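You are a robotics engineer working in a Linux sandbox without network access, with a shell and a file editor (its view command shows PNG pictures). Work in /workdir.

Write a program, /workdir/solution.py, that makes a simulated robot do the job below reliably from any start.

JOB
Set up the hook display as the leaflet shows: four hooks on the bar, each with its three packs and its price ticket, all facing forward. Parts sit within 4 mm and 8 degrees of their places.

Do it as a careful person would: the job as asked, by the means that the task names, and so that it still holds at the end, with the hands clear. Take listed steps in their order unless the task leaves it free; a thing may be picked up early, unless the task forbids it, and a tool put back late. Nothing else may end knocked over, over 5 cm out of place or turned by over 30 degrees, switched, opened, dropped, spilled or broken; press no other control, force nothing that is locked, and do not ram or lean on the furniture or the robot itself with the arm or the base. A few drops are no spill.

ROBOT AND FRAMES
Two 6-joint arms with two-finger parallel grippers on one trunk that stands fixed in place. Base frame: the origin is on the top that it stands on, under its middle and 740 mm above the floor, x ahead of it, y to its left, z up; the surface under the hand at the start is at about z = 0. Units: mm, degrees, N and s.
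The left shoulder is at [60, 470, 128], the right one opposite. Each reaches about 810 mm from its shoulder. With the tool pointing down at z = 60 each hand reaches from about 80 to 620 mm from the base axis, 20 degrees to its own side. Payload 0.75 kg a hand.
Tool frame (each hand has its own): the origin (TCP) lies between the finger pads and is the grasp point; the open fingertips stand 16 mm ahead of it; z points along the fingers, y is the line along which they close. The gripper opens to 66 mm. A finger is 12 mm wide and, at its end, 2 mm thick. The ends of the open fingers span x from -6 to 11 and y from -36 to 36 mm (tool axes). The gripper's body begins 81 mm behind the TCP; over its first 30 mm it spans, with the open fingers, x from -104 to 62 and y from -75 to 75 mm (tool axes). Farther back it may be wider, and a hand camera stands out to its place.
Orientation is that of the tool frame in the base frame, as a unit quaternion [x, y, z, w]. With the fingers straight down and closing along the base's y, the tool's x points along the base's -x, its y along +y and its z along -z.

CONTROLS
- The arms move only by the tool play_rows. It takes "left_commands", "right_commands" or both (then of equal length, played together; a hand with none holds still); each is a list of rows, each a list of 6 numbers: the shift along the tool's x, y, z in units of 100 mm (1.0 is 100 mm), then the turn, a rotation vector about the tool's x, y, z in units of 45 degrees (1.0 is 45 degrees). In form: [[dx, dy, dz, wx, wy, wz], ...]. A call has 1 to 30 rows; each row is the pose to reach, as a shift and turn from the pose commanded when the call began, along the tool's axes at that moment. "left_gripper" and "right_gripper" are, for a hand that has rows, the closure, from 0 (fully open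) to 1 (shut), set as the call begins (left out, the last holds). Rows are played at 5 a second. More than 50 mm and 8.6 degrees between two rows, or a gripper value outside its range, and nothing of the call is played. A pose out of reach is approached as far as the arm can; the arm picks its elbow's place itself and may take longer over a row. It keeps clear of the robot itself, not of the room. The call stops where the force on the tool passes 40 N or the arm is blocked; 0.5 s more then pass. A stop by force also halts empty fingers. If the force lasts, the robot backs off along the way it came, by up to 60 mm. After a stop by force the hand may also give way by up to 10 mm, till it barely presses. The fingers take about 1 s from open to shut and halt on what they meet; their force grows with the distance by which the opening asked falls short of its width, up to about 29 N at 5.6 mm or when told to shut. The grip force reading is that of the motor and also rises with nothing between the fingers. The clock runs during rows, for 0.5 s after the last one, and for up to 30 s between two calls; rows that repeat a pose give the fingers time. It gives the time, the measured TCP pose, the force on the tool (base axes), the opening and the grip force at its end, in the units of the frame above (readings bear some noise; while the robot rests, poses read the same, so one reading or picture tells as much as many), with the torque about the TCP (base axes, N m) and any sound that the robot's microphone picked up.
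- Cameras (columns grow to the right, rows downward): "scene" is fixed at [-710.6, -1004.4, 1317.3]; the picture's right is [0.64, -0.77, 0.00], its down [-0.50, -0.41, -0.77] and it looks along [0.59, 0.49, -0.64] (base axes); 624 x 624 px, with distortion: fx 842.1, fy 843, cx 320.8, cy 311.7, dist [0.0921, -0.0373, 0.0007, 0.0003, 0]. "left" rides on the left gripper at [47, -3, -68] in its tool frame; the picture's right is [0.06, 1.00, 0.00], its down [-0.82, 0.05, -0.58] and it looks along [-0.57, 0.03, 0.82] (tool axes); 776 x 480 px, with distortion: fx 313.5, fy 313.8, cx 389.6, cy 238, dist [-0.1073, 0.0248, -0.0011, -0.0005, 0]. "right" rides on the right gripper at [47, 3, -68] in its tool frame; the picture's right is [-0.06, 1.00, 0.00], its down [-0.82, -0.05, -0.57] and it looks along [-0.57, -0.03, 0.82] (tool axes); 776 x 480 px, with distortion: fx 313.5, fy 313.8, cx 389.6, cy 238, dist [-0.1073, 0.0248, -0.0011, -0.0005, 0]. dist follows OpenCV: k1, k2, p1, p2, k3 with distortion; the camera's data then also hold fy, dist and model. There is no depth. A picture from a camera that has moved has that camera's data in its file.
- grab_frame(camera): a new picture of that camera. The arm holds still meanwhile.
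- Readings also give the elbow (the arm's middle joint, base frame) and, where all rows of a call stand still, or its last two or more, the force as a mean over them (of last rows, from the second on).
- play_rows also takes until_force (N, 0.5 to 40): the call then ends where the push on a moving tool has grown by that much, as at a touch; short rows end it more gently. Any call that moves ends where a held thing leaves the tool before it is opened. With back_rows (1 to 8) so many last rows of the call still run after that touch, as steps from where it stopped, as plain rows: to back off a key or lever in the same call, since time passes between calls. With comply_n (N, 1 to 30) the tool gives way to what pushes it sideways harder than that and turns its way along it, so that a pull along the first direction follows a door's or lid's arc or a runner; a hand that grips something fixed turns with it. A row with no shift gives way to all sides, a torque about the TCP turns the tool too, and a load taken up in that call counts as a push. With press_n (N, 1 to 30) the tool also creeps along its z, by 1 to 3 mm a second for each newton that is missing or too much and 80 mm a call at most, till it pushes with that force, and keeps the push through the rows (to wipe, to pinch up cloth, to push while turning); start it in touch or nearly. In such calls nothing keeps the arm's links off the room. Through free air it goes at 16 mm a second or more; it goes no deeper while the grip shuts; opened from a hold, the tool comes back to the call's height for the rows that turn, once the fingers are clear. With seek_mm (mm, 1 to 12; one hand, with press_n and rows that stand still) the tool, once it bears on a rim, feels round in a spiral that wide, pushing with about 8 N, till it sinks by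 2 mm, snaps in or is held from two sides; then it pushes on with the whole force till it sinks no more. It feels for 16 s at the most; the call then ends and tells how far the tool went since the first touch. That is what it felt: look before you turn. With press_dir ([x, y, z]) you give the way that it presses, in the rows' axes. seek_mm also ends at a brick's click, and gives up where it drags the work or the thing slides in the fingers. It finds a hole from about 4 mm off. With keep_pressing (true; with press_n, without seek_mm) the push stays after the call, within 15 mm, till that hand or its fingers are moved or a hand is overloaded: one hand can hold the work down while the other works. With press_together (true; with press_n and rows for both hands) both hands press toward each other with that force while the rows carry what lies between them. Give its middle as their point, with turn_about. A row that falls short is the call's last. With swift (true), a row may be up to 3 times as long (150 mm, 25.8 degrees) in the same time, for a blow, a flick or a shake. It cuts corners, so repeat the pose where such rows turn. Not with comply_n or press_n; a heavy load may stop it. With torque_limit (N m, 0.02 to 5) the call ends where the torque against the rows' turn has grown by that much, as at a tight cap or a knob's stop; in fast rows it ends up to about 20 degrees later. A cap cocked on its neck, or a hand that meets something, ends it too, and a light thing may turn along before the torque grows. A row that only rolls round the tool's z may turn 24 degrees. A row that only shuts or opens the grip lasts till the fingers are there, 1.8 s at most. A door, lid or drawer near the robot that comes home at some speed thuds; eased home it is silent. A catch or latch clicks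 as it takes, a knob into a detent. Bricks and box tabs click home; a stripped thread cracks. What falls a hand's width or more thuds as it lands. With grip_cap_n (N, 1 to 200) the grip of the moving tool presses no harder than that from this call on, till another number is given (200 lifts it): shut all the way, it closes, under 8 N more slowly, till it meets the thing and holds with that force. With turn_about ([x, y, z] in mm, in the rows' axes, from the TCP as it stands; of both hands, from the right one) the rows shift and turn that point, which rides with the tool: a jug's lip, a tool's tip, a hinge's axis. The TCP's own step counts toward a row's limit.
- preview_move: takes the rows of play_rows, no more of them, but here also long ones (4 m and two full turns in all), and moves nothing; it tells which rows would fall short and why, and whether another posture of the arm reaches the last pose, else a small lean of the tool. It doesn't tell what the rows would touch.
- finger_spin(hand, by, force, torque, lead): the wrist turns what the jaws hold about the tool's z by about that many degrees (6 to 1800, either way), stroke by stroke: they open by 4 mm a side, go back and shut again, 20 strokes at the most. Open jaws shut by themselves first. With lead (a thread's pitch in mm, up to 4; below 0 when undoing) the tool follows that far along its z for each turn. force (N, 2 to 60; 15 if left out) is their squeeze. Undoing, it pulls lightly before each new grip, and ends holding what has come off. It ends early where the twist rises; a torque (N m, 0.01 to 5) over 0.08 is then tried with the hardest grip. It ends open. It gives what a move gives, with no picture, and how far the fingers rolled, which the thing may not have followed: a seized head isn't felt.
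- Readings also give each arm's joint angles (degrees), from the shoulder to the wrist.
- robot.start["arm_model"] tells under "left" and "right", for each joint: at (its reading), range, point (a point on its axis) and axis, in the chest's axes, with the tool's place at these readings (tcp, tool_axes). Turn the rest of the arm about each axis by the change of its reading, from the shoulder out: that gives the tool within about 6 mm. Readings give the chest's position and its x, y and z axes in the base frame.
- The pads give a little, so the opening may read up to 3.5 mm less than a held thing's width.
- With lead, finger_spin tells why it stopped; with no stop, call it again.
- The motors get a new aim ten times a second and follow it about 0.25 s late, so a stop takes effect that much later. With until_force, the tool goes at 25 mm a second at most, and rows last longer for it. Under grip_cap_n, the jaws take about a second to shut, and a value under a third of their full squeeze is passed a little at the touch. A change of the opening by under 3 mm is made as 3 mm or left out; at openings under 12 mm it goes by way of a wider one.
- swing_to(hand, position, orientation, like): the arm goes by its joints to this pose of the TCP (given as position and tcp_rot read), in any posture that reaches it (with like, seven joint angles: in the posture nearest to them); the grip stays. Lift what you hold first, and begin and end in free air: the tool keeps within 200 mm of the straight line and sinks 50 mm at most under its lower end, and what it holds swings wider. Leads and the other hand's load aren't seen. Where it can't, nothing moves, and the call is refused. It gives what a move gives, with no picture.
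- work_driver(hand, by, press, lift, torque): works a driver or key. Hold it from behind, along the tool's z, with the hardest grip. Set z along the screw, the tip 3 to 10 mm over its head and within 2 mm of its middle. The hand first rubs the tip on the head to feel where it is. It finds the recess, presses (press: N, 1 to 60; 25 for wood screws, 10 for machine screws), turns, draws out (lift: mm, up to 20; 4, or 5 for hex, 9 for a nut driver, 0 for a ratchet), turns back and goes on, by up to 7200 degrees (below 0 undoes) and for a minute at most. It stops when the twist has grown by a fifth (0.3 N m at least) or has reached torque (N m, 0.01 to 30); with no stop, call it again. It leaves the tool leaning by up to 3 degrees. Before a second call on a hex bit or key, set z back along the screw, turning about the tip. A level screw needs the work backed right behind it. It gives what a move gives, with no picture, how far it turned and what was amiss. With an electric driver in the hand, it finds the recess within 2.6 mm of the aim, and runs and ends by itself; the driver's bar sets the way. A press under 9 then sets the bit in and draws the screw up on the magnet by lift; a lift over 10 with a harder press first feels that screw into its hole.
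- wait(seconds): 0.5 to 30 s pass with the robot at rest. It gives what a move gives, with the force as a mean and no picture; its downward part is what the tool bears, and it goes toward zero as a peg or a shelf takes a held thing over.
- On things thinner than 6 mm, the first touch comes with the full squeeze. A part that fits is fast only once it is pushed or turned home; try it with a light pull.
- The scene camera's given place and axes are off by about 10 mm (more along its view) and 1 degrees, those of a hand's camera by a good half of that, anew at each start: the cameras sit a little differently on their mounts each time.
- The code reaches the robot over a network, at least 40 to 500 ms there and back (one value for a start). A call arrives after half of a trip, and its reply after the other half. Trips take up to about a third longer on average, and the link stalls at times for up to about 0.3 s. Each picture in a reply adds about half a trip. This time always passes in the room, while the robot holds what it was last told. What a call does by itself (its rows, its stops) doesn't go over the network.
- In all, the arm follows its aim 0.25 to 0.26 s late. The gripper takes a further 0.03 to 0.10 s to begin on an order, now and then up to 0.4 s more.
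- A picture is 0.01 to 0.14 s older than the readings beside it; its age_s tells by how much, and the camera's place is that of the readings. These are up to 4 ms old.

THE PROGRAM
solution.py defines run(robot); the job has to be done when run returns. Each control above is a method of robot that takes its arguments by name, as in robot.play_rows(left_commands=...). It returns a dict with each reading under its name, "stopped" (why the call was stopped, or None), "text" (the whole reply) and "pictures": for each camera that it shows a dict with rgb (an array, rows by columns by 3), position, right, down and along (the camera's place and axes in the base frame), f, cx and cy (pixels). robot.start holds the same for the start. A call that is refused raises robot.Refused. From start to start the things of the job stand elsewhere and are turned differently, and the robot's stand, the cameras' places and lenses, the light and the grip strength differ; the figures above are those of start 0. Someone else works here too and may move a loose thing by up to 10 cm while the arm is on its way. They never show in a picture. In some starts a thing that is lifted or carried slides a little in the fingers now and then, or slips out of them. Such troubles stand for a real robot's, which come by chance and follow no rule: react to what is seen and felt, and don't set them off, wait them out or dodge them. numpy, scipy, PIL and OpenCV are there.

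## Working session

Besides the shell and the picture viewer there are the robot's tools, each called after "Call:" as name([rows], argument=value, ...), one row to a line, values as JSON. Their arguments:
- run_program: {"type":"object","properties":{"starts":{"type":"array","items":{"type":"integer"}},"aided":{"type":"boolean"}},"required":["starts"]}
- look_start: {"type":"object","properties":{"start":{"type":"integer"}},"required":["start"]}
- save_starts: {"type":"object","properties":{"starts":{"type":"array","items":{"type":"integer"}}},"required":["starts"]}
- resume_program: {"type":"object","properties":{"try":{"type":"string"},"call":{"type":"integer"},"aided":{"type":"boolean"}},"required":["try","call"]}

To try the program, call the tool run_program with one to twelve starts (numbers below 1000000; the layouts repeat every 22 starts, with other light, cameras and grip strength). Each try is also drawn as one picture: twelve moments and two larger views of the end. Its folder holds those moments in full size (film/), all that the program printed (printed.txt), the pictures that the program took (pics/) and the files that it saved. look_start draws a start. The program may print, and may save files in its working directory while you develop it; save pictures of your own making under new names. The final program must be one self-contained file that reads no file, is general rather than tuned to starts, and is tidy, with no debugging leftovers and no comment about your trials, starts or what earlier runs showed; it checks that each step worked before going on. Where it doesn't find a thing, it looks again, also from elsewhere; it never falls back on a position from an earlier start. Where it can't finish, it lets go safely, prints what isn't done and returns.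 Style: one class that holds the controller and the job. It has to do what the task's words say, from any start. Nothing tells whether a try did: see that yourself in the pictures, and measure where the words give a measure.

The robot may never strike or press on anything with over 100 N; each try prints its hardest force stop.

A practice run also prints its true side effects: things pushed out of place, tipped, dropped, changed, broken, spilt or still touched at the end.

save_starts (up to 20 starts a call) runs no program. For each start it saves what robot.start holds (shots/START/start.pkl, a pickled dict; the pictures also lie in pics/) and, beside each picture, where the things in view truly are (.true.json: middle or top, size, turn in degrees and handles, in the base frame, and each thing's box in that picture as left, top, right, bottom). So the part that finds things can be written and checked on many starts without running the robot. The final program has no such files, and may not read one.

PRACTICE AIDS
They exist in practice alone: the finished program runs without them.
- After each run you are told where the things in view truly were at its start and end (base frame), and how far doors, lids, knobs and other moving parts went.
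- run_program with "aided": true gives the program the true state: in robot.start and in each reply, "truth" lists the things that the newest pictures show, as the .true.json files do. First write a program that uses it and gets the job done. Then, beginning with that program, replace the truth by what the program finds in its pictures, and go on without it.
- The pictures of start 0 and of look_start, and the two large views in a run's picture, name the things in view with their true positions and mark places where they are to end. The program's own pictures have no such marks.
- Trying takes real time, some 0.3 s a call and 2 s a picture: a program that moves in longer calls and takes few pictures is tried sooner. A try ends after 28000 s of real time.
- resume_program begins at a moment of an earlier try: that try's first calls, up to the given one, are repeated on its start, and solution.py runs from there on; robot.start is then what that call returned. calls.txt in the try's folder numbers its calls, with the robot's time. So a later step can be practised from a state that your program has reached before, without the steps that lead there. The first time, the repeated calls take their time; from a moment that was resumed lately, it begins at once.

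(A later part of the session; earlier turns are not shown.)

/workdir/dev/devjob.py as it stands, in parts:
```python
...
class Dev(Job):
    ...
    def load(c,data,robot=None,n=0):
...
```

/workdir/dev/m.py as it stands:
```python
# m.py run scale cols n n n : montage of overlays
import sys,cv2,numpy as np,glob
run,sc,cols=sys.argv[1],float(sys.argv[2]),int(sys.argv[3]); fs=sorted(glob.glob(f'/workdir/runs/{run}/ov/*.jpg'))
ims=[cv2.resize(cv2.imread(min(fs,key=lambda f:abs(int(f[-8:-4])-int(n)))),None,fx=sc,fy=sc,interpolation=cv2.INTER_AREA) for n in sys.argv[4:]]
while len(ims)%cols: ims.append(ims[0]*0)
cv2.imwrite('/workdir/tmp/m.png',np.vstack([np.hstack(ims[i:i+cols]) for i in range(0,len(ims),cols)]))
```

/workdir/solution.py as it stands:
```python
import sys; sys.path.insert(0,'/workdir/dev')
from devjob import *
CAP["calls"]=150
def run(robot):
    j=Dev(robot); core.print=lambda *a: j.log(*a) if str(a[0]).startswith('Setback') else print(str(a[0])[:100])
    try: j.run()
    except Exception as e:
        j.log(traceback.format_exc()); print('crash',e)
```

```bash
cd /workdir && cat dev/devjob.py; cat dev/ev.sh dev/lg.sh dev/res.sh; ls runs/035_start103 runs/035_start81; cat tmp/w2.py tmp/w3.py
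```

```text
import sys,os; sys.path.insert(0,'/workdir/dev'); sys.path.insert(0,'/workdir')
os.environ['OPENBLAS_NUM_THREADS']='1'
import core
from core import *
from cal import draw, grid
import pickle,time,io,traceback
cv2.setNumThreads(1)
np.set_printoptions(suppress=True,linewidth=220,precision=1)
CHAOS=np.random.default_rng(1); G={}; COUNT=collections.Counter(); CAP=dict(calls=1400,real=6600); T_START=time.time()
for k in [HOOKS,*PACKS.values(),*TICKETS.values()]:
    G['k'+str(k)]=k; G['s'+str(k)]=k.shape
for n,v in list(vars(core).items()):
    if isinstance(v,Shape): G.setdefault('g'+n,v)
for n,(sh,*_) in FIXTURES.items(): G['f'+n]=sh
for n,sh in enumerate(SIDES): G['side%d'%n]=sh
for n,sh in FINGERS.items(): G['F%d'%n]=sh
IDS={id(v):k for k,v in G.items()}
class P(pickle.Pickler):
    def persistent_id(s,o): return IDS.get(id(o))
class U(pickle.Unpickler):
    def persistent_load(s,k): return G[k]
def light(v):
    if v is None: return None
    v=copy.copy(v); v.rgb=v.smooth=v.paint=v.tint=v.valid=None; v._ridges={}; return v
def rest_of(part):
    for k,rest in enumerate(part.kind.rests):
        for twin in (part.pose, part.pose @ HALF_TURN)[:2 if part.kind.colour else 1]:
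            if angle(rest[2, :3], twin[2, :3]) < 4.5 and abs(rest[2, 3] - twin[2, 3]) < 8: return k
Bench.rest_of=staticmethod(rest_of)
GAINS={}
def gains_of(run):
    import json
    for n in('left','right'):
        p=json.load(open(f'/workdir/runs/{run}/pics/000_{n}.json')); p['rgb']=cv2.imread(f'/workdir/runs/{run}/pics/000_{n}.png')[...,::-1]
        GAINS[n]=View(p).white_balance()
    return GAINS
def upgrade(s):
    s.bench.middle=X*(s.bench.origin[0]-215)
    for a in s.arms:
        a.limits=np.array([[-164,164],[-81.7,78.2],[15,155.7],[-164,164],[14,115],[-164,164.]])
        vars(a).setdefault('gains',GAINS.get(a.name,1))
        vars(a).setdefault('away',getattr(s,'busy',None) is a)
    for x in s.bench.slots: vars(x).setdefault('adjustments',0); vars(x).setdefault('sightings',collections.deque(maxlen=5))
    vars(s).setdefault('knocks',0); s.bench.bounds=Bench(s.bench.origin,s.arms,s.dice).bounds
    for p in s.bench.parts:
        for k,v in vars(Part(p.kind,p.pose)).items(): vars(p).setdefault(k,v)
class Rob:
    """counts calls"""
    def __init__(s,r): s.r=r; s.start=r.start; s.n=0; s.last=r.start; s.t=0; s.truth=r.start.get('truth')
    def __getattr__(s,k):
        if k=='Refused': return s.r.Refused
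        def f(**kw):
            if s.n>CAP['calls'] or time.time()-T_START>CAP['real']: raise SystemError('dev cap')
            rep=getattr(s.r,k)(**kw); s.n+=1; s.t=rep.get('t',s.t); s.last=rep
            if rep.get('truth'): s.truth=rep['truth']
            if s.n==3: open('keys.txt','w').write(repr({k:v for k,v in rep.items() if k not in ('pictures','truth')}))
            extra=[l for l in rep.get('text','').split('\n') if any(w in l.lower() for w in ('sound','thud','click','heard','short','stop','fell')) and 'stops so far' not in l]
            if extra or rep.get('stopped'): open('log.txt','a').write(f'[{s.n} t{s.t:.0f}] REPLY {rep.get("stopped")} {extra}\n')
            return rep
        return f
class Dev(Job):
    def __init__(s,robot):
        Job.__init__(s,Rob(robot)); s.setup()
    def setup(s):
        s.f=open('log.txt','a'); s.t0=time.time(); os.makedirs('ov',exist_ok=True); os.makedirs('st',exist_ok=True)
    def log(s,*a):
        print(f'[{s.robot.n} t{s.robot.t:.0f} r{time.time()-s.t0:.0f} c{time.process_time():.0f}]',*a,file=s.f,flush=True)
    def state(s):
        views=[a.view for a in s.arms]
        for a in s.arms: a.view=light(a.view)
        b=io.BytesIO(); P(b).dump({k:v for k,v in vars(s).items() if k not in('robot','f','t0','pending')})
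        for a,v in zip(s.arms,views): a.view=v
        return b.getvalue()
    def save(s,name): open(f'st/{name}.pkl','wb').write(s.state())
    @classmethod
    def load(c,data,robot=None,n=0):
        if isinstance(data,str) and 'runs/' in data: gains_of(data.split('/')[-3])
        s=c.__new__(c); vars(s).update(U(io.BytesIO(open(data,'rb').read() if isinstance(data,str) else data)).load())
        s.robot=robot
        if s.bench: upgrade(s)
        if robot is not None:
            s.robot=Rob(robot); s.robot.n=n; s.setup()
        View.numbers=itertools.count(10000+n)
        return s
    def photograph(s,arm):
        st=s.state()
        v=Job.photograph(s,arm); pic=dict(s.robot.last['pictures'][arm.name])
        pic['rgb']=cv2.imencode('.png',np.ascontiguousarray(pic['rgb']))[1]
        pickle.dump((arm.name,pic,st,s.robot.last.get('truth')),open(f'st/look{s.robot.n:04d}.pkl','wb'))
        return v
    def look(s,arm):
        before=list(s.bench.parts); g=arm.grip.tool if arm.load else None; t=time.process_time(); op=s.other(arm).load and s.other(arm).load.pose
        v=Job.look(s,arm); B=s.bench
        msg=f'look {arm.name} {time.process_time()-t:.1f}s loc={int(v.located)} {difference(v.pose,v.anchor,v.pivot) if v.located else ""} unseen={B.unseen.sum():.0f}'
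        if arm.load: msg+=f' inhand={difference(inverse(arm.grip.tool),inverse(g),g[:3,3])} w={arm.width}'
        o=s.other(arm)
        if o.load: msg+=f' watch={difference(o.load.pose,op,o.load.kind.point)} {o.load.seen==v.number}'
        for p in B.parts:
            if p not in before: msg+=f'\n     + {p.kind} {p.middle} rest={B.rest_of(p)} yaw={bearing(p.pose[:3,0]):.0f}'
        for p in before:
            if p not in B.parts: msg+=f'\n     - {p.kind} {p.middle}'
        s.log(msg)
        bodies=B.things()[:4]+[p for p in B.parts if p is not arm.load]
        im=draw(v,bodies,gain=1.3)
        if arm.load:
            w=copy.copy(v); w.pose=arm.tool@arm.mount; w.riders=v.riders[:3]; im=draw(w,[arm.load],im=im)
        cv2.putText(im,str(s.robot.n),(8,24),0,.8,(0,255,255),2)
        cv2.imwrite(f'ov/{s.robot.n:04d}.jpg',im,[1,88])
        return v
    def settle(s,arm,tool,within,point=(0,0,0)):
        n=s.robot.n; m0=difference(tool,arm.tool,point)
        m=Job.settle(s,arm,tool,within,point)
        s.log(f'  settle({within}) {m0} -> {difference(tool,arm.tool,point)} in {s.robot.n-n}'); return m
    def carry(s,arm,way,within=None):
        m=Job.carry(s,arm,way,within)
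        s.log(f'  carry to {way[-1][:3,3]} miss {m} F={np.array(s.robot.last.get(arm.name+"_contact_force",0))}'); return m
    def lower(s,arm,at,rise):
        m=Job.lower(s,arm,at,rise)
        s.log(f'  lower to {at[:3,3]} +{rise} miss {s.align(arm,at@pose(Z*rise))} F={np.array(s.robot.last.get(arm.name+"_contact_force",0))}'); return m
    def correct(s,slot):
        s.log('CORRECT',slot.name,slot.error()); p=slot.part; Job.correct(s,slot)
        s.log('  CORRECTED',slot.name,slot.filled and slot.error(),s.true_of(p))
    drops={}
    def follow(s,arm,path,touching=False):
        k=arm.load and arm.load.kind.name
        if k and len(path)>9 and s.drops.get(k,0)>0 and not s.other(arm).load and CHAOS.random()<s.odds and getattr(s,'going',0):
            n=CHAOS.integers(2,len(path)); s.drops[k]-=1; Job.follow(s,arm,path[:n],True)
            s.log('INJECTED DROP MOVE',arm.load.kind,arm.load.middle-s.bench.origin)
            for g in (0,1): s.note(s.robot.play_rows(**{arm.name+'_commands':[[0]*6]*2,arm.name+'_gripper':g}))
            s.check_load(arm); path=path[n:]
        Job.follow(s,arm,path,touching)
    def go(s,arm,goal):
        s.going=1
        try: Job.go(s,arm,goal)
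        finally: s.going=0
    def finish(s):
        Job.finish(s)
        for x in s.bench.slots: s.log('FINAL',x.name,x.filled and x.error(),x.done)
    def next_move(s,slots):
        t=time.process_time(); m=Job.next_move(s,slots)
        if m is None:
            s.log('NO MOVE for',[x.name for x in slots],'missing',list(map(str,s.bench.missing()))); COUNT['nomove']+=1
            if COUNT['nomove']>1: raise SystemError('dev cap')
        else:
            st=m.stations[0]
            s.log(f'MOVE {m.arm.name} {m.part.kind} {m.part.middle} -> {st.slot.name if st.slot else st.way[-1][:3,3]}{" HANDOVER" if st.taking else ""} cost {m.cost:.1f} approach {m.grip.tool[:3,2].round(1)} closing {m.grip.tool[:3,1].round(1)} plan {time.process_time()-t:.1f}s')
        return m
    def take(s,arm,part,grip):
        Job.take(s,arm,part,grip); s.log('  took',part.kind,'w',arm.width); s.save(f'{s.robot.n:04d}')
    def put(s,arm,station):
        p=arm.load; Job.put(s,arm,station)
        if station.taking: return
        s.log('  PUT',p.kind,p.middle,'err',difference(p.pose,p.slot.nominal if p.slot else station.way[-1],p.shape.middle),'seen',p.seen==arm.view.number,s.true_of(p))
    def true_of(s,p):
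        T=s.robot.last.get('truth')
        if not T: return ''
        t=min(T,key=lambda t:np.linalg.norm(t['centre']-p.middle)); return f"| true {t['name']} {t['centre']} yaw {t['yaw']} tilt {t.get('tilt')}"
    def advance(s):
        s.save(f'{s.robot.n:04d}')
        try: return Job.advance(s)
        except Setback as e:
            s.log('SETBACK',e); COUNT[str(e)]+='slipped' not in str(e)
            if COUNT[str(e)]>4 or sum(COUNT.values())>12: raise SystemError('dev cap')
            raise
    def get_ready(s):
        ok=Job.get_ready(s); s.log('ready',ok,s.bench and s.bench.origin,[difference(a.mount,a.stated_mount) for a in s.arms]); return ok
#!/bin/bash
# ev.sh run [from] [to] : events
grep -E "MOVE|SETBACK|REPLY|CORRECT|Error|ready" /workdir/runs/$1/log.txt | grep -v "None ..stops so far[^]]*N.]" | awk -v a=${2:-0} -v b=${3:-99999} '{n=substr($1,2)+0} n>=a&&n<=b' | sed -E 's/ r[0-9]+ c[0-9]+//; s/ +/ /g; s/\[ /[/g; s/\(the readings.*//; s/; the commanded.*//; s/approach/a/; s/closing/c/; s/([0-9]{2})\.[0-9]?/\1/g' | cut -c1-${W:-150}
#!/bin/bash
# lg.sh run from to : full log
awk -v a=$2 -v b=$3 '/^\[/{n=substr($1,2)+0} n>=a&&n<=b' /workdir/runs/$1/log.txt | grep -v "None ..stops so far[^]]*N.]" | sed -E 's/ t[0-9]+ r[0-9]+ c[0-9]+//; s/ +/ /g; s/\[ /[/g; s/ \]/]/g; s/ unseen=0//' | cut -c1-${W:-170}
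#!/bin/bash
# res.sh run state n 'extra code' : writes a resuming solution.py
cat > /workdir/solution.py <<F
import sys; sys.path.insert(0,'/workdir/dev')
from devjob import *
import devjob
def run(robot):
    j=Dev.load('/workdir/runs/$1/st/$2.pkl',robot,$3); core.print=lambda *a: j.log(*a) if str(a[0]).startswith('Setback') else print(str(a[0])[:100])
    $4
    try: j.work(); j.bench.doubt_all(); j.work(); j.finish()
    except Exception as e:
        j.log(traceback.format_exc()); print('crash',e)
F
runs/035_start103:
calls.txt
film
film.png
keys.txt
log.txt
ov
pics
printed.txt
solution.py
st

runs/035_start81:
calls.txt
film
film.png
keys.txt
log.txt
ov
pics
printed.txt
solution.py
st
import sys; sys.path.insert(0,'dev')
from devjob import *
NM=['fing','fing','hand','wrist','cuff','fore','upper']
def tight(src,a,g):
    tool=src.way[-1]@g.tool; out=[]
    for at in (tool, src.way[0] @ g.tool, shifted(tool, tool[:3, 2] * -28)):
        j=a.joints(a.reading_for(at))
        out.append((j.round().astype(int).tolist(),round(float(a.slack(j)),1),[(NM[i],'table' if b is None else IDS.get(id(b.shape),'?'),round(float(d),1)) for i,l in enumerate(a.links(at,g.opening)) for d,b in src.rooms[0].gaps([l],8)]))
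    return out
if __name__=='__main__':
  s=Dev.load(sys.argv[1]); B=s.bench
  for p in B.loose():
    if 0<(p.middle-B.origin)[0]<90 and abs((p.middle-B.origin)[1])<170:
        src=s.source(p); print(p.kind,p.pose[:3,3]-B.origin,bearing(p.pose[:3,0]),[ (w[:3,3]-p.pose[:3,3]) for w in src.way])
        for a in s.arms:
            t=time.time()
            dice=np.random.default_rng(0); found=[]; holds=p.kind.holds; self=src; arm=a
            for axes in Rotation.random(9000, rng=dice).as_matrix():
                hold, shares = holds[dice.integers(len(holds))], dice.uniform(size=3)
                if len(found) < 2400 and self.way[-1][2, :3] @ axes[:, 2] < 0 and self.admits(arm, self.way[-1] @ hold.grip(shares, axes).tool):
                    grips = [hold.grip(shares, axes @ turn(Z * roll)) for roll in range(0, 360, 20)]
                    found += [(self.rate(arm, grip,-60), grip) for grip in grips]
            print(a.name,len(found),sum(w>-1000 for w,g in found),time.time()-t)
            for count, step in ((24, 7), (12, 4), (6, 2.5), (6, 1.2)):
                found = [self.polish(arm, grip, step, dice) for worth, grip in sorted(found, key=lambda entry: -entry[0])[:count] if worth > -np.inf]
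            for w,g in sorted(found,key=lambda e:-e[0])[:2]: print(round(w,1),g.hold.width,round(g.skew),apply(g.tool,FINGERTIP),(p.pose@g.tool)[:3,2].round(2)*10,(p.pose@g.tool)[:3,1].round(2)*10,*['\n   '+str(x) for x in tight(src,a,g)])
import sys; sys.path.insert(0,'dev'); sys.path.insert(0,'tmp')
from w2 import *
s=Dev.load(sys.argv[1]); B=s.bench; s.log=print
s.dice=np.random.default_rng(int(sys.argv[2]) if len(sys.argv)>2 else 0)
for p in B.parts: p.searches=0; p.grips=[]
m=s.next_move(s.due())
for p in B.loose():
    if p.searches:
        print(p.kind,p.middle-B.origin,p.searches,p.allowance,len(p.grips),s.awkwardness(p,B.lasting(p)),s.awkwardness(p,B.obstacles(p)))
        for m in list(feasible(s.pickups(p,B.lasting(p))))[:2]:
            g=m.grip; print(m.arm.name,round(m.cost,1),g.hold and g.hold.width,round(g.skew),apply(g.tool,FINGERTIP),(p.pose@g.tool)[:3,2].round(2)*10,(p.pose@g.tool)[:3,1].round(2)*10,*['\n   '+str(x) for x in tight(m.stations[0],m.arm,g)])
```

```bash
cd /workdir && dev/ev.sh 035_start103; dev/lg.sh 035_start103 85 135
```

```text
[10 t21] ready True [436 -22 -0. ] [array([-0.9, 0.7, -4.4, -0.2, -0.1, 0.2]), array([6. , 4.3, -5.6, 0.3, -0.6, -0.2])]
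[43 t147] MOVE left blue pack [387 74 61] -> [206 197 91] cost 2.4 a [-0.5 0. -0.9] c [-0. -1. -0.] plan 28s
[62 t207] MOVE right yellow pack [471 -0.2 56] -> [156 -52 81] cost 10 a [-0.4 0.8 -0.4] c [0.7 0.5 0.5] plan 25s
[66 t243] SETBACK the hand no longer fits at a yellow pack
[66 t243] MOVE right green pack [375 -29 50] -> [156 -52 71] cost 1.7 a [0.3 0. -1. ] c [-0. -1. -0.] plan 26s
[81 t295] MOVE right yellow pack [470 0. 56] -> [156 -152 81] cost 12 a [0.4 -0.9 -0.4] c [0.6 0.5 -0.6] plan 26s
[103 t352] SETBACK the fingers missed a yellow pack
[103 t352] MOVE left yellow pack [471 -0.3 57] -> [81 147 81] cost 21 a [0.5 0.8 -0.1] c [-0.8 0.5 -0.1] plan 26s
[107 t392] SETBACK the hand no longer fits at a yellow pack
[107 t392] MOVE right yellow pack [472 -1. 56] -> [81 -127 81] cost 13 a [-0.4 0.8 -0.4] c [-0.6 0. 0.8] plan 25s
[129 t452] REPLY stopped in row 3 (right hand): the held thing left the tool
[131 t455] SETBACK a yellow pack slipped out of the right hand
[138 t468] MOVE left red pack [523 183 66] -> [231 -152 101] cost 3.3 a [0.7 0. -0.7] c [-0. -1. -0.] plan 29s
 if s.n>CAP['calls'] or time.time()-T_START>CAP['real']: raise SystemError('dev cap')
SystemError: dev cap
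[87] look right 0.3s loc=1 [-1.4 0.6 0.5 -0.3 -0.2 0.1] unseen=28
[99] settle(1.6) [-4.5 2.5 1.1 -0.1 0.4 0.3] -> [-2.3 2.8 -0.5 -0.5 -0.5 -0.1] in 11
[103] look right 0.3s loc=1 [0. 0.6 0.5 0.1 -0.1 -0.2] unseen=28
[103] SETBACK the fingers missed a yellow pack
[103] Setback: the fingers missed a yellow pack.
[103] MOVE left yellow pack [471.7 -0.3 57.5] -> [81. 147.4 81.7] cost 21.0 approach [0.5 0.8 -0.1] closing [-0.8 0.5 -0.1] plan 26.1s
[107] look left 0.3s loc=1 [0.4 1.8 0.4 -0. 0.1 0.2] unseen=28
[107] SETBACK the hand no longer fits at a yellow pack
[107] Setback: the hand no longer fits at a yellow pack.
[107] MOVE right yellow pack [472.8 -1. 56.7] -> [81. -127.6 81.7] cost 13.7 approach [-0.4 0.8 -0.4] closing [-0.6 0. 0.8] plan 25.5s
[111] look right 0.4s loc=1 [0.4 -0.4 0.4 0.1 -0. -0.2] unseen=28
[115] look right 0.3s loc=1 [0.4 0.3 -0.2 -0. -0.1 0.1] unseen=28
[127] settle(1.6) [-2.1 3.2 0.3 -0.1 -0.3 0.3] -> [-3.3 2.1 -1. -0.4 0.1 0.6] in 11
[129 t452] REPLY stopped in row 3 (right hand): the held thing left the tool; the commanded pose is now the measured one ['stopped in row 3 (right hand): the held thing l
[131] SETBACK a yellow pack slipped out of the right hand
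[131] Setback: a yellow pack slipped out of the right hand.
[134] look right 0.6s loc=1 [0.4 1.6 1.8 0.5 -0.3 -0.2] unseen=76
 + yellow pack [467.5 -0.2 57.] rest=0 yaw=179
```

```bash
cd /workdir && dev/ev.sh 035_start81; ls runs/035_start81/st | grep -v look | tr '\n' ' '; ls runs/035_start103/st | grep -v look | tr '\n' ' '; cat src/b_arm.py
```

```text
[10 t21] ready True [435 -22 -0. ] [array([-6.3, 4.1, 5.7, -0.1, -0.3, -0.2]), array([4.7, -2. , 1. , 0.1, -0.4, 0.5])]
[49 t137] MOVE left blue pack [386 74 61] -> [230 197 91] cost 3.3 a [-0.5 0. -0.9] c [-0. -1. -0.] plan 136s
[66 t194] MOVE right green pack [376 -28 51] -> [205 -127 71] cost 3.8 a [0.3 0. -1. ] c [-0. -1. -0.] plan 1.7s
[85 t232] MOVE right hook [263 53 22] -> hook 4 cost 2.3 a [0.3 0. -1. ] c [0. 1. 0.] plan 4.5s
[106 t268] MOVE left hook [174 367 22] -> hook 1 cost 2.7 a [0.2 0. -1. ] c [0. 1. 0.] plan 4.3s
[114 t284] SETBACK a hook is not where it was
[118 t300] MOVE left hook [422 493 22] -> hook 1 cost 2.1 a [0.2 0. -1. ] c [0. 1. 0.] plan 4.4s
[143 t346] MOVE left hook [495 313 22] -> [145 -48 31] cost 3.8 a [-0.2 0. -1. ] c [-0. -1. -0.] plan 5.3s
 if s.n>CAP['calls'] or time.time()-T_START>CAP['real']: raise SystemError('dev cap')
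SystemError: dev cap
0010.pkl 0058.pkl 0066.pkl 0077.pkl 0085.pkl 0094.pkl 0106.pkl 0114.pkl 0129.pkl 0143.pkl 0010.pkl 0054.pkl 0062.pkl 0066.pkl 0074.pkl 0081.pkl 0103.pkl 0107.pkl 0131.pkl 0147.pkl 

# ----------------------------------------------------------------------------------------- arms

class Estimate:
    """Unknown numbers that are learnt from linear measurements (a Kalman filter)."""

    def __init__(self, value, spread):
        self.value, self.doubt = np.array(value, float), np.diag(np.square(spread, dtype=float))

    def learn(self, slopes, measured, noise):
        gain = np.linalg.solve(slopes @ self.doubt @ slopes.T + noise, slopes @ self.doubt).T
        self.value = self.value + gain @ (measured - slopes @ self.value)
        self.doubt = self.doubt - gain @ slopes @ self.doubt


def camera_pose(picture):
    """The pose of a hand's camera, turned so that its picture is upright."""
    axes = np.array([picture['right'], picture['down'], picture['along']]).T * [-1, -1, 1]
    return pose(picture['position'], Rotation.from_matrix(axes).as_matrix())


class Arm:
    """What is known of one arm: kinematics, errors of its readings, friction, camera and load.

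    Its joints are waist, shoulder, elbow, forearm roll, wrist pitch and wrist roll.
    """

    def __init__(self, name, start):
        model = start['arm_model'][name]
        chest = np.array(start['chest position'])
        self.name = name
        self.shoulder, elbow, wrist = np.array(model['point'])[[1, 3, 5]] + chest
        self.side = np.sign(self.shoulder[1])
        self.upper, self.fore = np.linalg.norm(elbow - self.shoulder), np.linalg.norm(wrist - elbow)
        self.hand = np.linalg.norm(model['tcp'] + chest - wrist)
        self.note(start)
        crook = self.angles[1] - model['at'][1]
        self.limits = (np.array(model['range'], float)[[0, 1, 3, 4, 5, 6]] + [11, -11]
                       + np.array([0, crook, -crook, 0, 0, 0])[:, None])
        self.limits[1, 1] += 8
        self.limits[2, 0], self.limits[4, 0] = 15, 14
        self.errors = Estimate(np.zeros(21), [1, 1, 1.5, 3, 3, 3, 0.5, 0.5, 0.5,
                                              3, 3, 3, 0.6, 0.6, 0.6, 7, 7, 3, 0.3, 0.3, 0.3])
        self.residue = np.zeros(6), np.zeros(6)
        self.lag = Estimate(np.r_[np.zeros(6), 0, 1, 0.5, 0.5, 0.2, 0, 0.28, 0.18, 0.4, 0.1, 0.1, 0.27,
                                  0, 0.44, 0, 0.1, 0, 0, np.zeros(6)],
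                            np.repeat([0.15, 0.2, 0.08, 0.05, 0], 6))
        self.lose_aim()
        self.stated_mount = inverse(self.read) @ camera_pose(start['pictures'][name])
        self.mount = self.stated_mount
        self.gains = View(start['pictures'][name]).white_balance()
        self.parked = self.joints(pose((260, self.side * 480, 330), pointing(0, 10)))
        self.away = False  # from that parking place
        self.view = None  # its latest picture
        self.load, self.grip = None, None  # the part that it holds, and how

    def note(self, reply):
        self.read = pose(reply[self.name + '_position'],
                         Rotation.from_quat(reply[self.name + '_tcp_rot']).as_matrix())
        self.width = reply[self.name + '_gripper_width']

    def joints(self, tool):
        """Joint angles with the elbow up and the wrist bent down; out of reach, a straight arm."""
        wrist = tool[:3, 3] - tool[:3, 2] * self.hand - self.shoulder
        cosine = (wrist @ wrist - self.upper ** 2 - self.fore ** 2) / (2 * self.upper * self.fore)
        bend = math.acos(min(max(cosine, -1), 1))
        waist = math.atan2(wrist[1], wrist[0])
        lean = (math.atan2(math.hypot(wrist[0], wrist[1]), wrist[2])
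                - math.atan2(self.fore * math.sin(bend), self.upper + self.fore * math.cos(bend)))
        cw, sw, cp, sp = math.cos(waist), math.sin(waist), math.cos(lean + bend), math.sin(lean + bend)
        local = np.array([[cp * cw, cp * sw, -sp], [-sw, cw, 0], [sp * cw, sp * sw, cp]]) @ tool[:3, :3]
        return np.degrees([waist, lean, bend, math.atan2(local[1, 2], local[0, 2]),
                           math.acos(min(max(local[2, 2], -1), 1)), math.atan2(local[2, 1], -local[2, 0])])

    def frames(self, joints):
        """The pose of each link, at its near end, and that of the tool."""
        frames, at = [], pose(self.shoulder)
        for axis, by, length in zip(JOINT_AXES, joints, (0, self.upper, self.fore, 0, self.hand, 0)):
            frames.append(at @ pose(rotation=turn(axis * by)))
            at = shifted(frames[-1], frames[-1][:3, 2] * length)
        return np.array(frames)

    def slack(self, joints):
        """Degrees to the nearest end of a joint's range."""
        return min((joints - self.limits[:, 0]).min(), (self.limits[:, 1] - joints).min())

    def levers(self, joints):
        """How the tool moves for a degree of each joint, and a measure of each joint's load."""
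        frames = self.frames(joints)
        points, axes = frames[:, :3, 3], np.einsum('kij,kj->ki', frames[:, :3, :3], JOINT_AXES)
        masses = np.array([(points[1] + points[2]) / 2, (points[2] + points[4]) / 2, (points[4] + points[5]) / 2])
        carried = np.array([[1, 1, 1], [1, 1, 1], [0, 1, 1], [0, 0, 1], [0, 0, 1], [0, 0, 0]])
        moments = np.cross(carried @ masses - carried.sum(1)[:, None] * points, -Z)
        return (np.vstack([np.radians(np.cross(axes, points[5] - points)).T, axes.T]),
                (moments * axes).sum(1) / [800, 800, 400, 100, 100, 100])

    def error_slopes(self, read):
        """How joint offsets, sag, and offsets of tool and base would move the tool."""
        levers, loads = self.levers(self.joints(read))
        return np.hstack([levers, (levers * loads)[:, [1, 2, 4]], np.kron(np.eye(2), read[:3, :3]),
                          leverage(read[:3, 3] - self.shoulder)])

    def error(self, read):
        joints, rest = self.residue
        fading = np.exp(-np.sum((self.joints(read) - joints) ** 2) / (2 * 35 ** 2))
        return self.error_slopes(read) @ self.errors.value + rest * fading

    def truly(self, read):
        return nudged(read, self.error(read), read[:3, 3])

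    def reading_for(self, tool):
        read = tool
        for _ in range(3):
            read = nudged(tool, -self.error(read), tool[:3, 3])
        return read

    @property
    def tool(self):
        return self.truly(self.read)

    @property
    def angles(self):
        return self.joints(self.read)

    def calibrate(self, tool, doubt):
        """Learns from the tool's true pose, as a picture showed it."""
        slopes, measured = self.error_slopes(self.read), difference(tool, self.read)
        self.errors.learn(slopes, measured, 4 * doubt + np.diag([0.8] * 3 + [0.15] * 3) ** 2)
        self.residue = self.angles, measured - slopes @ self.errors.value

    def lag_slopes(self, joints, ways):
        """Terms of the angle between each joint and its command after a move these ways: offset,
        sag, friction, and friction under load."""
        loads = self.levers(joints)[1]
        return np.hstack([np.diag(term) for term in (np.ones(6), loads, -ways, -ways * abs(loads))])

    def command(self, joints, ways):
        """The pose to command so that the joints, in spite of sag and friction, get there."""
        return self.frames(joints - self.lag_slopes(joints, ways) @ self.lag.value[:-6])[5]

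    def learn_lag(self, ways):
        """Learns those terms from where a move ended, and the error of the commanded pose as tracked here."""
        joints = self.angles
        levers, surprise = self.levers(joints)[0], difference(self.command(joints, ways), self.aim)
        slopes = np.hstack([levers @ self.lag_slopes(joints, ways), leverage(self.read[:3, 3] - self.aim_pivot)])
        rounding = np.diag([0.3] * 3 + [0.06] * 3) ** 2
        stray = levers.T @ np.linalg.solve(levers @ levers.T + 20 * rounding, surprise)
        noise = np.where(ways != 0, 0.18, 0.8) ** 2 * (1 + (stray / 0.5) ** 2)
        self.lag.doubt[:6, :6] += np.eye(6) * 0.02 ** 2
        self.lag.learn(slopes, slopes @ self.lag.value + surprise, levers * noise @ levers.T + rounding)
        self.aim = nudged(self.aim, self.lag.value[-6:], self.aim_pivot)
        self.lag.value[-6:] = 0

    def lose_aim(self):
        """Guesses the commanded pose anew, as at the start or after a call was cut short."""
        self.aim_pivot = self.read[:3, 3]
        self.lag.doubt[-6:], self.lag.doubt[:, -6:] = 0, 0
        self.lag.doubt[-6:, -6:] = np.diag([4, 4, 5, 0.7, 0.7, 0.5]) ** 2
        self.aim = self.command(self.angles, np.zeros(6))

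    def reach(self, tool, slack=-1.0):
        """The joint readings that bring the tool truly to a pose, or None."""
        joints = self.joints(self.reading_for(tool))
        return joints if self.slack(joints) >= slack else None

    def links(self, tool, width):
        """The shapes of the fingers and of the hand, then of the four links behind it, with their poses."""
        return hand(tool, width) + list(zip((WRIST, CUFF, FOREARM, UPPER_ARM), self.frames(self.joints(tool))[4:0:-1]))

    def laden(self, joints):
        """The same at some joint readings, with the fingers as they are now, led by the load."""
        tool = self.truly(self.frames(joints)[5])
        load = [(self.load.shape, tool @ inverse(self.grip.tool))] if self.load else []
        return load + self.links(tool, self.width)

    def riders(self):
        """What the camera sees of its own hand, with poses in the camera's frame."""
        return [(shape, inverse(self.mount) @ at) for shape, at in fingers(self.width) + [(YOKE, np.eye(4))]]

    def bodies(self):
        return [Body(*link) for link in self.laden(self.angles)]
```

Call:
look_start(start=81)

```text
t: 0.0
left_position: [274.3, 91.7, 306.9]
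left_tcp_rot: [0.002, 1.0, 0.01, -0.006]
left_contact_force: [-0.5, -0.1, 0.0]
left_wrist_torque: [0.01, 0.0, 0.02]
left_gripper_width: 66.0
left_gripper_force: 0.1
left_joint angles: [60.5, 21.5, 0.0, 44.7, 0.1, 115.2, 60.2]
left_elbow: [141.1, 326.1, 384.9]
right_position: [305.6, -178.0, 308.4]
right_tcp_rot: [-0.003, 1.0, -0.007, -0.007]
right_contact_force: [-0.4, -0.7, -0.2]
right_wrist_torque: [0.02, -0.02, 0.01]
right_gripper_width: 66.0
right_gripper_force: 0.0
right_joint angles: [49.9, 7.8, 0.0, 64.6, 0.1, 108.8, 49.6]
right_elbow: [124.0, -393.9, 416.9]
chest position: [-0.1, 0.0, 128.1]
chest axes: [[1.0, 0.0004, 0.0], [-0.0004, 1.0, 0.0], [0.0, 0.0, 1.0]]
pictures: runs/036_start81/pics/000_scene.png, runs/036_start81/pics/000_right.png, runs/036_start81/pics/000_left.png
```

View /workdir/runs/036_start81/pics/000_scene.png

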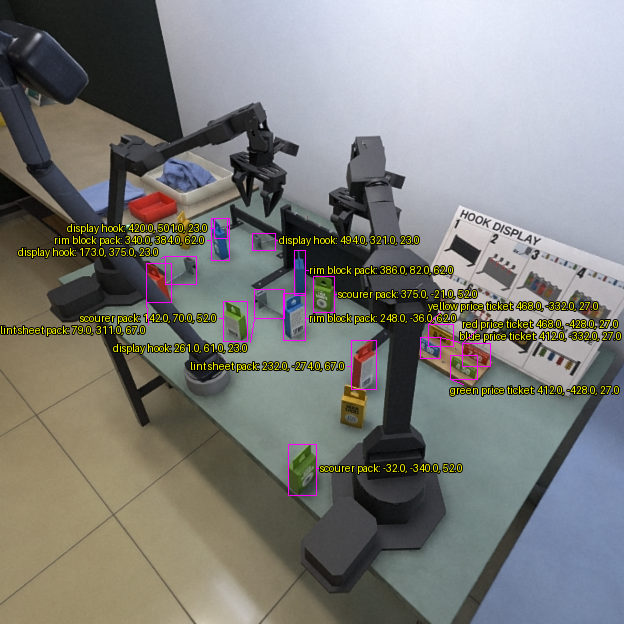

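```bash
cd /workdir && python dev/m.py 035_start103 0.65 2 87 103 115 134; sed -n 115,132p runs/035_start103/calls.txt | cut -c1-260
```

```text
115 436.0 s grab_frame
116 439.1 s play_rows
117 439.9 s play_rows
118 440.7 s play_rows
119 441.5 s play_rows
120 442.3 s play_rows
121 443.1 s play_rows
122 443.9 s play_rows
123 444.6 s play_rows
124 445.4 s play_rows
125 446.2 s play_rows
126 447.1 s play_rows
127 447.9 s play_rows
128 449.9 s play_rows
129 451.7 s play_rows
130 453.7 s wait
131 455.1 s play_rows
132 460.2 s play_rows
```

View /workdir/tmp/m.png

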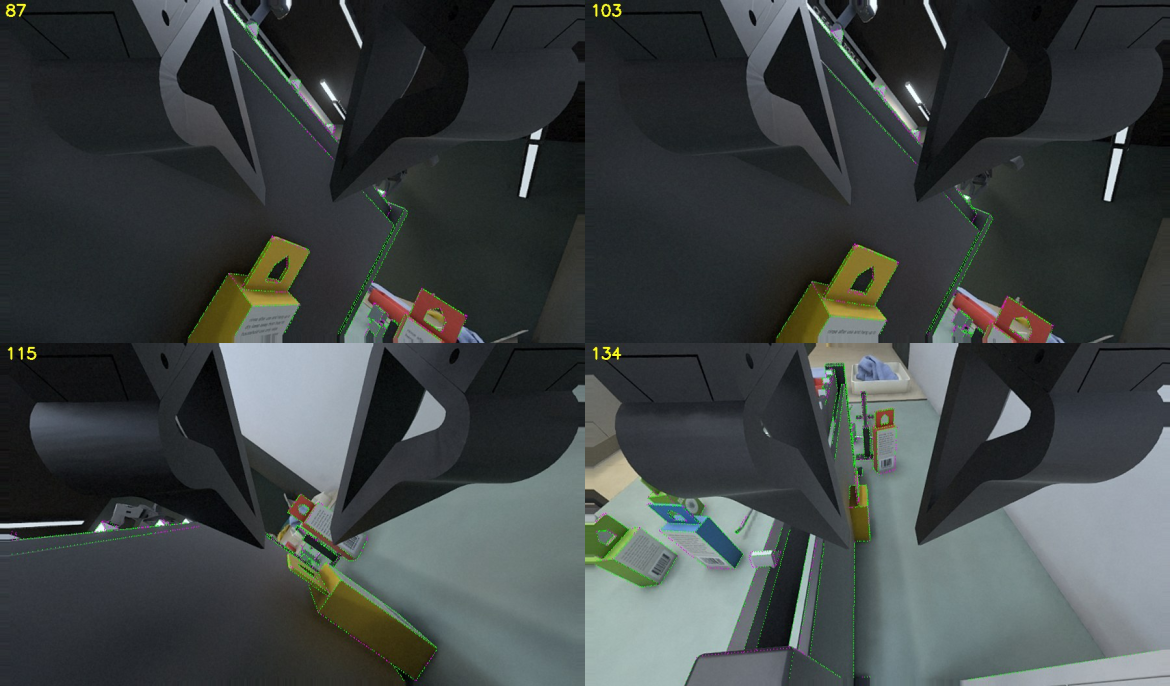

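```bash
cd /workdir; cat src/a_geometry.py | sed -n 150,279p
```

```text
    def __init__(self, solids, spacing=1.0, may_graze=False):
        self.solids, self.spacing = solids, spacing
        self.may_graze = may_graze  # the table, or the top of another such shape where that is low
        self.corners = np.vstack([s.corners for s in solids])
        self.low, self.high = self.corners.min(0), self.corners.max(0)
        self.middle = (self.low + self.high) / 2
        self.radius = np.linalg.norm(self.high - self.middle)
        most = max(len(s.planes) for s in solids)
        self.planes = np.array([np.vstack([s.planes] + [s.planes[:1]] * (most - len(s.planes)))
                                for s in solids], np.float32)
        rows = []
        for solid in solids:
            for i, j, one, other, rounded in solid.edges:
                a, b = solid.corners[i], solid.corners[j]
                n = int(np.linalg.norm(b - a) / spacing + 0.63)
                if n:
                    fixed = np.r_[unit(b - a), solid.planes[one, :3], solid.planes[other, :3], rounded]
                    rows.append(np.c_[a + np.outer((np.arange(n) + 0.5) / n, b - a),
                                      np.tile(fixed, (n, 1))])
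        rows = np.vstack(rows)
        self.points, self.along = rows[:, :3], rows[:, 3:6]
        self.sides, self.rounded = rows[:, 6:12].reshape(-1, 2, 3), rows[:, 12] > 0
        self.rank = np.arange(len(rows)) * 0.6180339887 % 1
        filled = np.zeros(len(rows))
        across = np.cross(self.along, self.sides[:, 0])
        for a in (np.arange(24) + 0.5) * np.pi / 12:
            filled += self.distance(self.points + 0.1 * (np.cos(a) * self.sides[:, 0]
                                                         + np.sin(a) * across)) < 0
        self.real = np.where(self.rounded, filled < 13, (filled != 12) & (filled < 24))
        self.probes = np.vstack([self.corners, self.points[self.real & (self.rank * 4 < spacing)]])

    def skin(self, count):
        """About so many points spread over the surface, and their normals."""
        triangles = [(face[0], a - face[0], b - face[0], plane[:3]) for solid in self.solids
                     for face, plane in zip(solid.faces, solid.planes) for a, b in zip(face[1:], face[2:])]
        corner, u, v, normals = np.array(triangles).transpose(1, 0, 2)
        areas = np.cumsum(np.linalg.norm(np.cross(u, v), axis=1))
        k = np.searchsorted(areas, (np.arange(count) + 0.5) / count * areas[-1])
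        shares = np.outer(np.arange(count), [0.7548777, 0.5698403]) % 1
        shares = np.where(shares.sum(1, keepdims=True) > 1, 1 - shares, shares)
        points = corner[k] + u[k] * shares[:, :1] + v[k] * shares[:, 1:]
        outside = self.distance(points + 0.2 * normals[k]) > 0
        return points[outside], normals[k][outside]

    def distance(self, points):
        """A lower bound of the distance from the shape; below zero inside it."""
        points = np.asarray(points, np.float32)
        return (self.planes[:, :, :3] @ points.T + self.planes[:, :, 3:]).max(1).min(0)

    def hides(self, eye, points, margin):
        """Which points lie behind the shape, grown by a margin, as seen from the eye."""
        start = (self.planes[:, :, :3] @ eye.astype(np.float32) + self.planes[:, :, 3] - margin)[:, :, None]
        rate = self.planes[:, :, :3] @ (points - eye).astype(np.float32).T
        with np.errstate(divide='ignore', invalid='ignore'):
            at = -start / rate
        enter = np.where(rate < 0, at, 0).max(1)
        leave = np.where(rate >= 0, at, 1).min(1)
        return (np.maximum(enter, 0) < np.minimum(leave, 1)).any(0)


def gap(a, at_a, b, at_b, enough):
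    """A lower bound of the distance between two placed shapes, or enough if it is more."""
    relative = inverse(at_b) @ at_a
    for probes, shape in ((apply(relative, a.probes), b), (apply(inverse(relative), b.probes), a)):
        reach = max(enough, 0)
        near = ((probes > shape.low - reach) & (probes < shape.high + reach)).all(1)
        if near.any():
            enough = min(enough, float(shape.distance(probes[near]).min()))
    return enough


def grounded(shape, rotation):
    """The pose of a shape, so turned, that touches the table."""
    return pose(Z * -(shape.corners @ rotation[2]).min(), rotation)


def lowest(placed):
    """The height of the lowest corner of some (shape, pose) pairs."""
    return min((shape.corners @ at[2, :3]).min() + at[2, 3] for shape, at in placed)


class Body:
    """A shape at a pose. With a spread (mm and degrees, base axes) a fit may move it."""

    def __init__(self, shape, at):
        self.shape, self.pose = shape, at
        self.pivot = shape.middle
        self.anchor, self.spread = at, None

    @property
    def middle(self):
        return apply(self.pose, self.shape.middle)

    def loosen(self, spread, anchor=None):
        self.anchor = self.pose if anchor is None else anchor
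        self.spread = np.array(spread, float)
        return self


class Room:
    """The table and some bodies on it, as things to keep clear of."""

    def __init__(self, bodies, allowance=0):
        self.allowance = allowance  # how much of the margin in the shapes of an arm's links may be used up
        self.bodies = [(body.shape, body.pose, body) for body in bodies]
        corners = [apply(body.pose, body.shape.corners) for body in bodies]
        self.low = np.reshape([c.min(0) for c in corners], (-1, 3))
        self.high = np.reshape([c.max(0) for c in corners], (-1, 3))

    def gaps(self, placed, enough):
        """Yields (distance, body) for all that is nearer than enough; None stands for the table."""
        for shape, at in placed:
            corners = apply(at, shape.corners)
            low, high = corners.min(0), corners.max(0)
            height = 4 * low[2] + 6 if shape.may_graze else low[2]
            if height < enough:
                yield height, None
            for k in np.flatnonzero(((low - enough < self.high) & (high + enough > self.low)).all(1)):
                grazing = shape.may_graze and self.bodies[k][0].may_graze and low[2] < 22
                distance = gap(shape, shifted(at, Z * 6) if grazing else at, *self.bodies[k][:2], enough)
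                distance += self.allowance * (not shape.may_graze)
                if distance < enough:
                    yield distance, self.bodies[k][2]

    def clearance(self, placed, enough):
        return min((distance for distance, _ in self.gaps(placed, enough)), default=enough)

    def clear(self, placed, needed):
        return next(self.gaps(placed, needed), None) is None
```

```bash
cd /workdir && ls runs | grep -E "_start(3|25|47|69|19|41|63|85)$"; python - <<'E'
import json,glob
for s in (3,19,15):
    T={}
    for f in glob.glob(f'shots/{s}/pics/*.true.json'):
        d=json.load(open(f))
        d=d if isinstance(d,list) else d.get('things',d)
        for t in d: T[(t['name'],tuple(t['centre']))]=t
    g=[t for t in T.values() if 'green' in t['name']][0]['centre']; o=(g[0]+23,g[1]+413)
    print(s,o)
    for t in T.values():
        if 'hook' in t['name']: print('  ',t['name'],[round(t['centre'][0]-o[0],1),round(t['centre'][1]-o[1],1),t['centre'][2]],t['yaw'],t.get('tilt'),t.get('size'))
E
```

```text
011_start19
013_start25
024_start3
026_start19
026_start3
027_start19
028_start3
029_start3
030_start3
034_start85
3 (435.0, -15.0)
   display hook [-56.0, 369.0, 23.0] -91.0 0 [30.0, 117.0, 46.0]
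   display hook [192.0, 422.0, 23.0] 156.0 0 [30.0, 117.0, 46.0]
   display hook [-12.0, 181.0, 23.0] -116.0 0 [30.0, 117.0, 46.0]
   display hook [-144.0, 83.0, 23.0] 176.0 0 [30.0, 117.0, 46.0]
19 (435.0, 35.0)
   display hook [18.0, 414.0, 23.0] 175.0 0 [30.0, 117.0, 46.0]
   display hook [-223.0, 417.0, 23.0] 167.0 0 [30.0, 117.0, 46.0]
   display hook [-13.0, 186.0, 56.0] 79.0 52 [30.0, 117.0, 46.0]
   display hook [-95.0, 386.0, 23.0] -71.0 0 [30.0, 117.0, 46.0]
15 (435.0, -15.0)
   display hook [-261.0, 390.0, 23.0] -83.0 0 [30.0, 117.0, 46.0]
   display hook [59.0, 336.0, 23.0] 76.0 0 [30.0, 117.0, 46.0]
   display hook [-15.0, 516.0, 23.0] 156.0 0 [30.0, 117.0, 46.0]
   display hook [-174.0, 76.0, 23.0] -1.0 0 [30.0, 117.0, 46.0]
```

```bash
cd /workdir && for r in 028_start3 029_start3 030_start3; do echo == $r; cat runs/$r/solution.py | tail -25 | cut -c1-220; tail -25 runs/$r/log.txt | cut -c1-200; done
```

```text
== 028_start3
import sys; sys.path.insert(0,'/workdir/dev')
from devjob import *
def run(robot):
    j=Dev.load('/workdir/runs/026_start3/st/0122.pkl',robot,120)
    arm=j.arms[0]; j.note(robot.start); arm.lose_aim(); p=arm.load
    j.look(arm); print(apply(p.pose,PRONG)-j.bench.origin,arm.angles)
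    d=unit(p.pose[:3,0]*[1,1,0]); print(d, arm.read[:3,3], robot.start['left_contact_force'])
    t0=arm.tool
    for k in range(14):
        try: j.glide(arm,[shifted(t0,d*10*(k+1)+Z*5)],5,True)
        except Setback as e: print(e); break
        r=j.robot.last; print(k,arm.tool[:3,3]-t0[:3,3],r['left_contact_force'],arm.width,arm.slack(arm.angles).round())
    j.look(arm); print(j.true_of(p),apply(p.pose,PRONG)-j.bench.origin)
[121 t0 r2 c2] look left 0.7s loc=1 [-0.6  0.  -0.   0.1 -0.1  0.2] unseen=28 inhand=[ 1.3 -1.  -1.5 -4.1 -2.6  0.1] w=17.0
[138 t366 r66 c3] look left 0.9s loc=1 [-2.8 -0.   0.8  0.1 -0.4 -0.5] unseen=28 inhand=[ 0.2  1.3 -1.6  6.5  1.6  1. ] w=15.6
== 029_start3
import sys; sys.path.insert(0,'/workdir/dev')
from devjob import *
def run(robot):
    j=Dev.load('/workdir/runs/026_start3/st/0122.pkl',robot,120)
    arm=j.arms[0]; j.note(robot.start); arm.lose_aim(); p=arm.load; B=j.bench
    j.look(arm)
    a,b=apply(p.pose,PRONG[:2]); piv=a+(b-a)*(B.origin[0]+15.5-a[0])/(b-a)[0]; d=unit(p.pose[:3,0]*[1,1,0])
    t0=arm.tool
    for k in range(1,22):
        try: j.glide(arm,[nudged(shifted(t0,d*5*k),np.r_[0,0,4,0,0,35*k/20],piv)],5,k>12)
        except Setback as e: print(e); break
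        r=j.robot.last
        if k>10: print(k,apply(p.pose,PRONG[1])-B.origin,r['left_contact_force'],arm.width)
    j.look(arm); print(j.true_of(p),apply(p.pose,PRONG)-j.bench.origin)
[121 t0 r2 c2] look left 0.9s loc=1 [ 2.   0.7  1.2 -0.3 -0.3  0.2] unseen=28 inhand=[ 1.2 -1.  -1.5 -3.9 -2.5  0.2] w=17.0
[140 t349 r48 c3] look left 0.5s loc=1 [-0.3 -0.6  0.   0.3 -0.1  0.1] unseen=28 inhand=[-1.   1.8  0.9  9.1  3.3  3.8] w=15.6
== 030_start3
import sys; sys.path.insert(0,'/workdir/dev')
from devjob import *
def run(robot):
    j=Dev.load('/workdir/runs/026_start3/st/0122.pkl',robot,120)
    arm=j.arms[0]; j.note(robot.start); arm.lose_aim(); p=arm.load; B=j.bench
    j.look(arm)
    a,b=apply(p.pose,PRONG[:2]); piv=a+(b-a)*(B.origin[0]+15.5-a[0])/(b-a)[0]; d=unit(p.pose[:3,0]*[1,1,0])
    t0=arm.tool
    for k in range(1,22):
        goal=nudged(shifted(t0,d*5*k),np.r_[0,0,4,0,0,35*k/20],piv)
        try: j.glide(arm,[goal],5,k>12)
        except Setback as e: print(e); break
        finally:
            r=j.robot.last
            if k>10: print(k,apply(p.pose,PRONG[1])-B.origin,r['left_contact_force'],r['left_wrist_torque'],arm.angles,arm.joints(arm.reading_for(goal))-arm.angles,difference(arm.aim,arm.read)[:3])
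    print(r['text'][:200])
[121 t0 r2 c2] look left 0.8s loc=1 [ 2.   0.7  1.2 -0.3 -0.3  0.2] unseen=28 inhand=[ 1.2 -1.  -1.5 -3.9 -2.5  0.2] w=17.0
```

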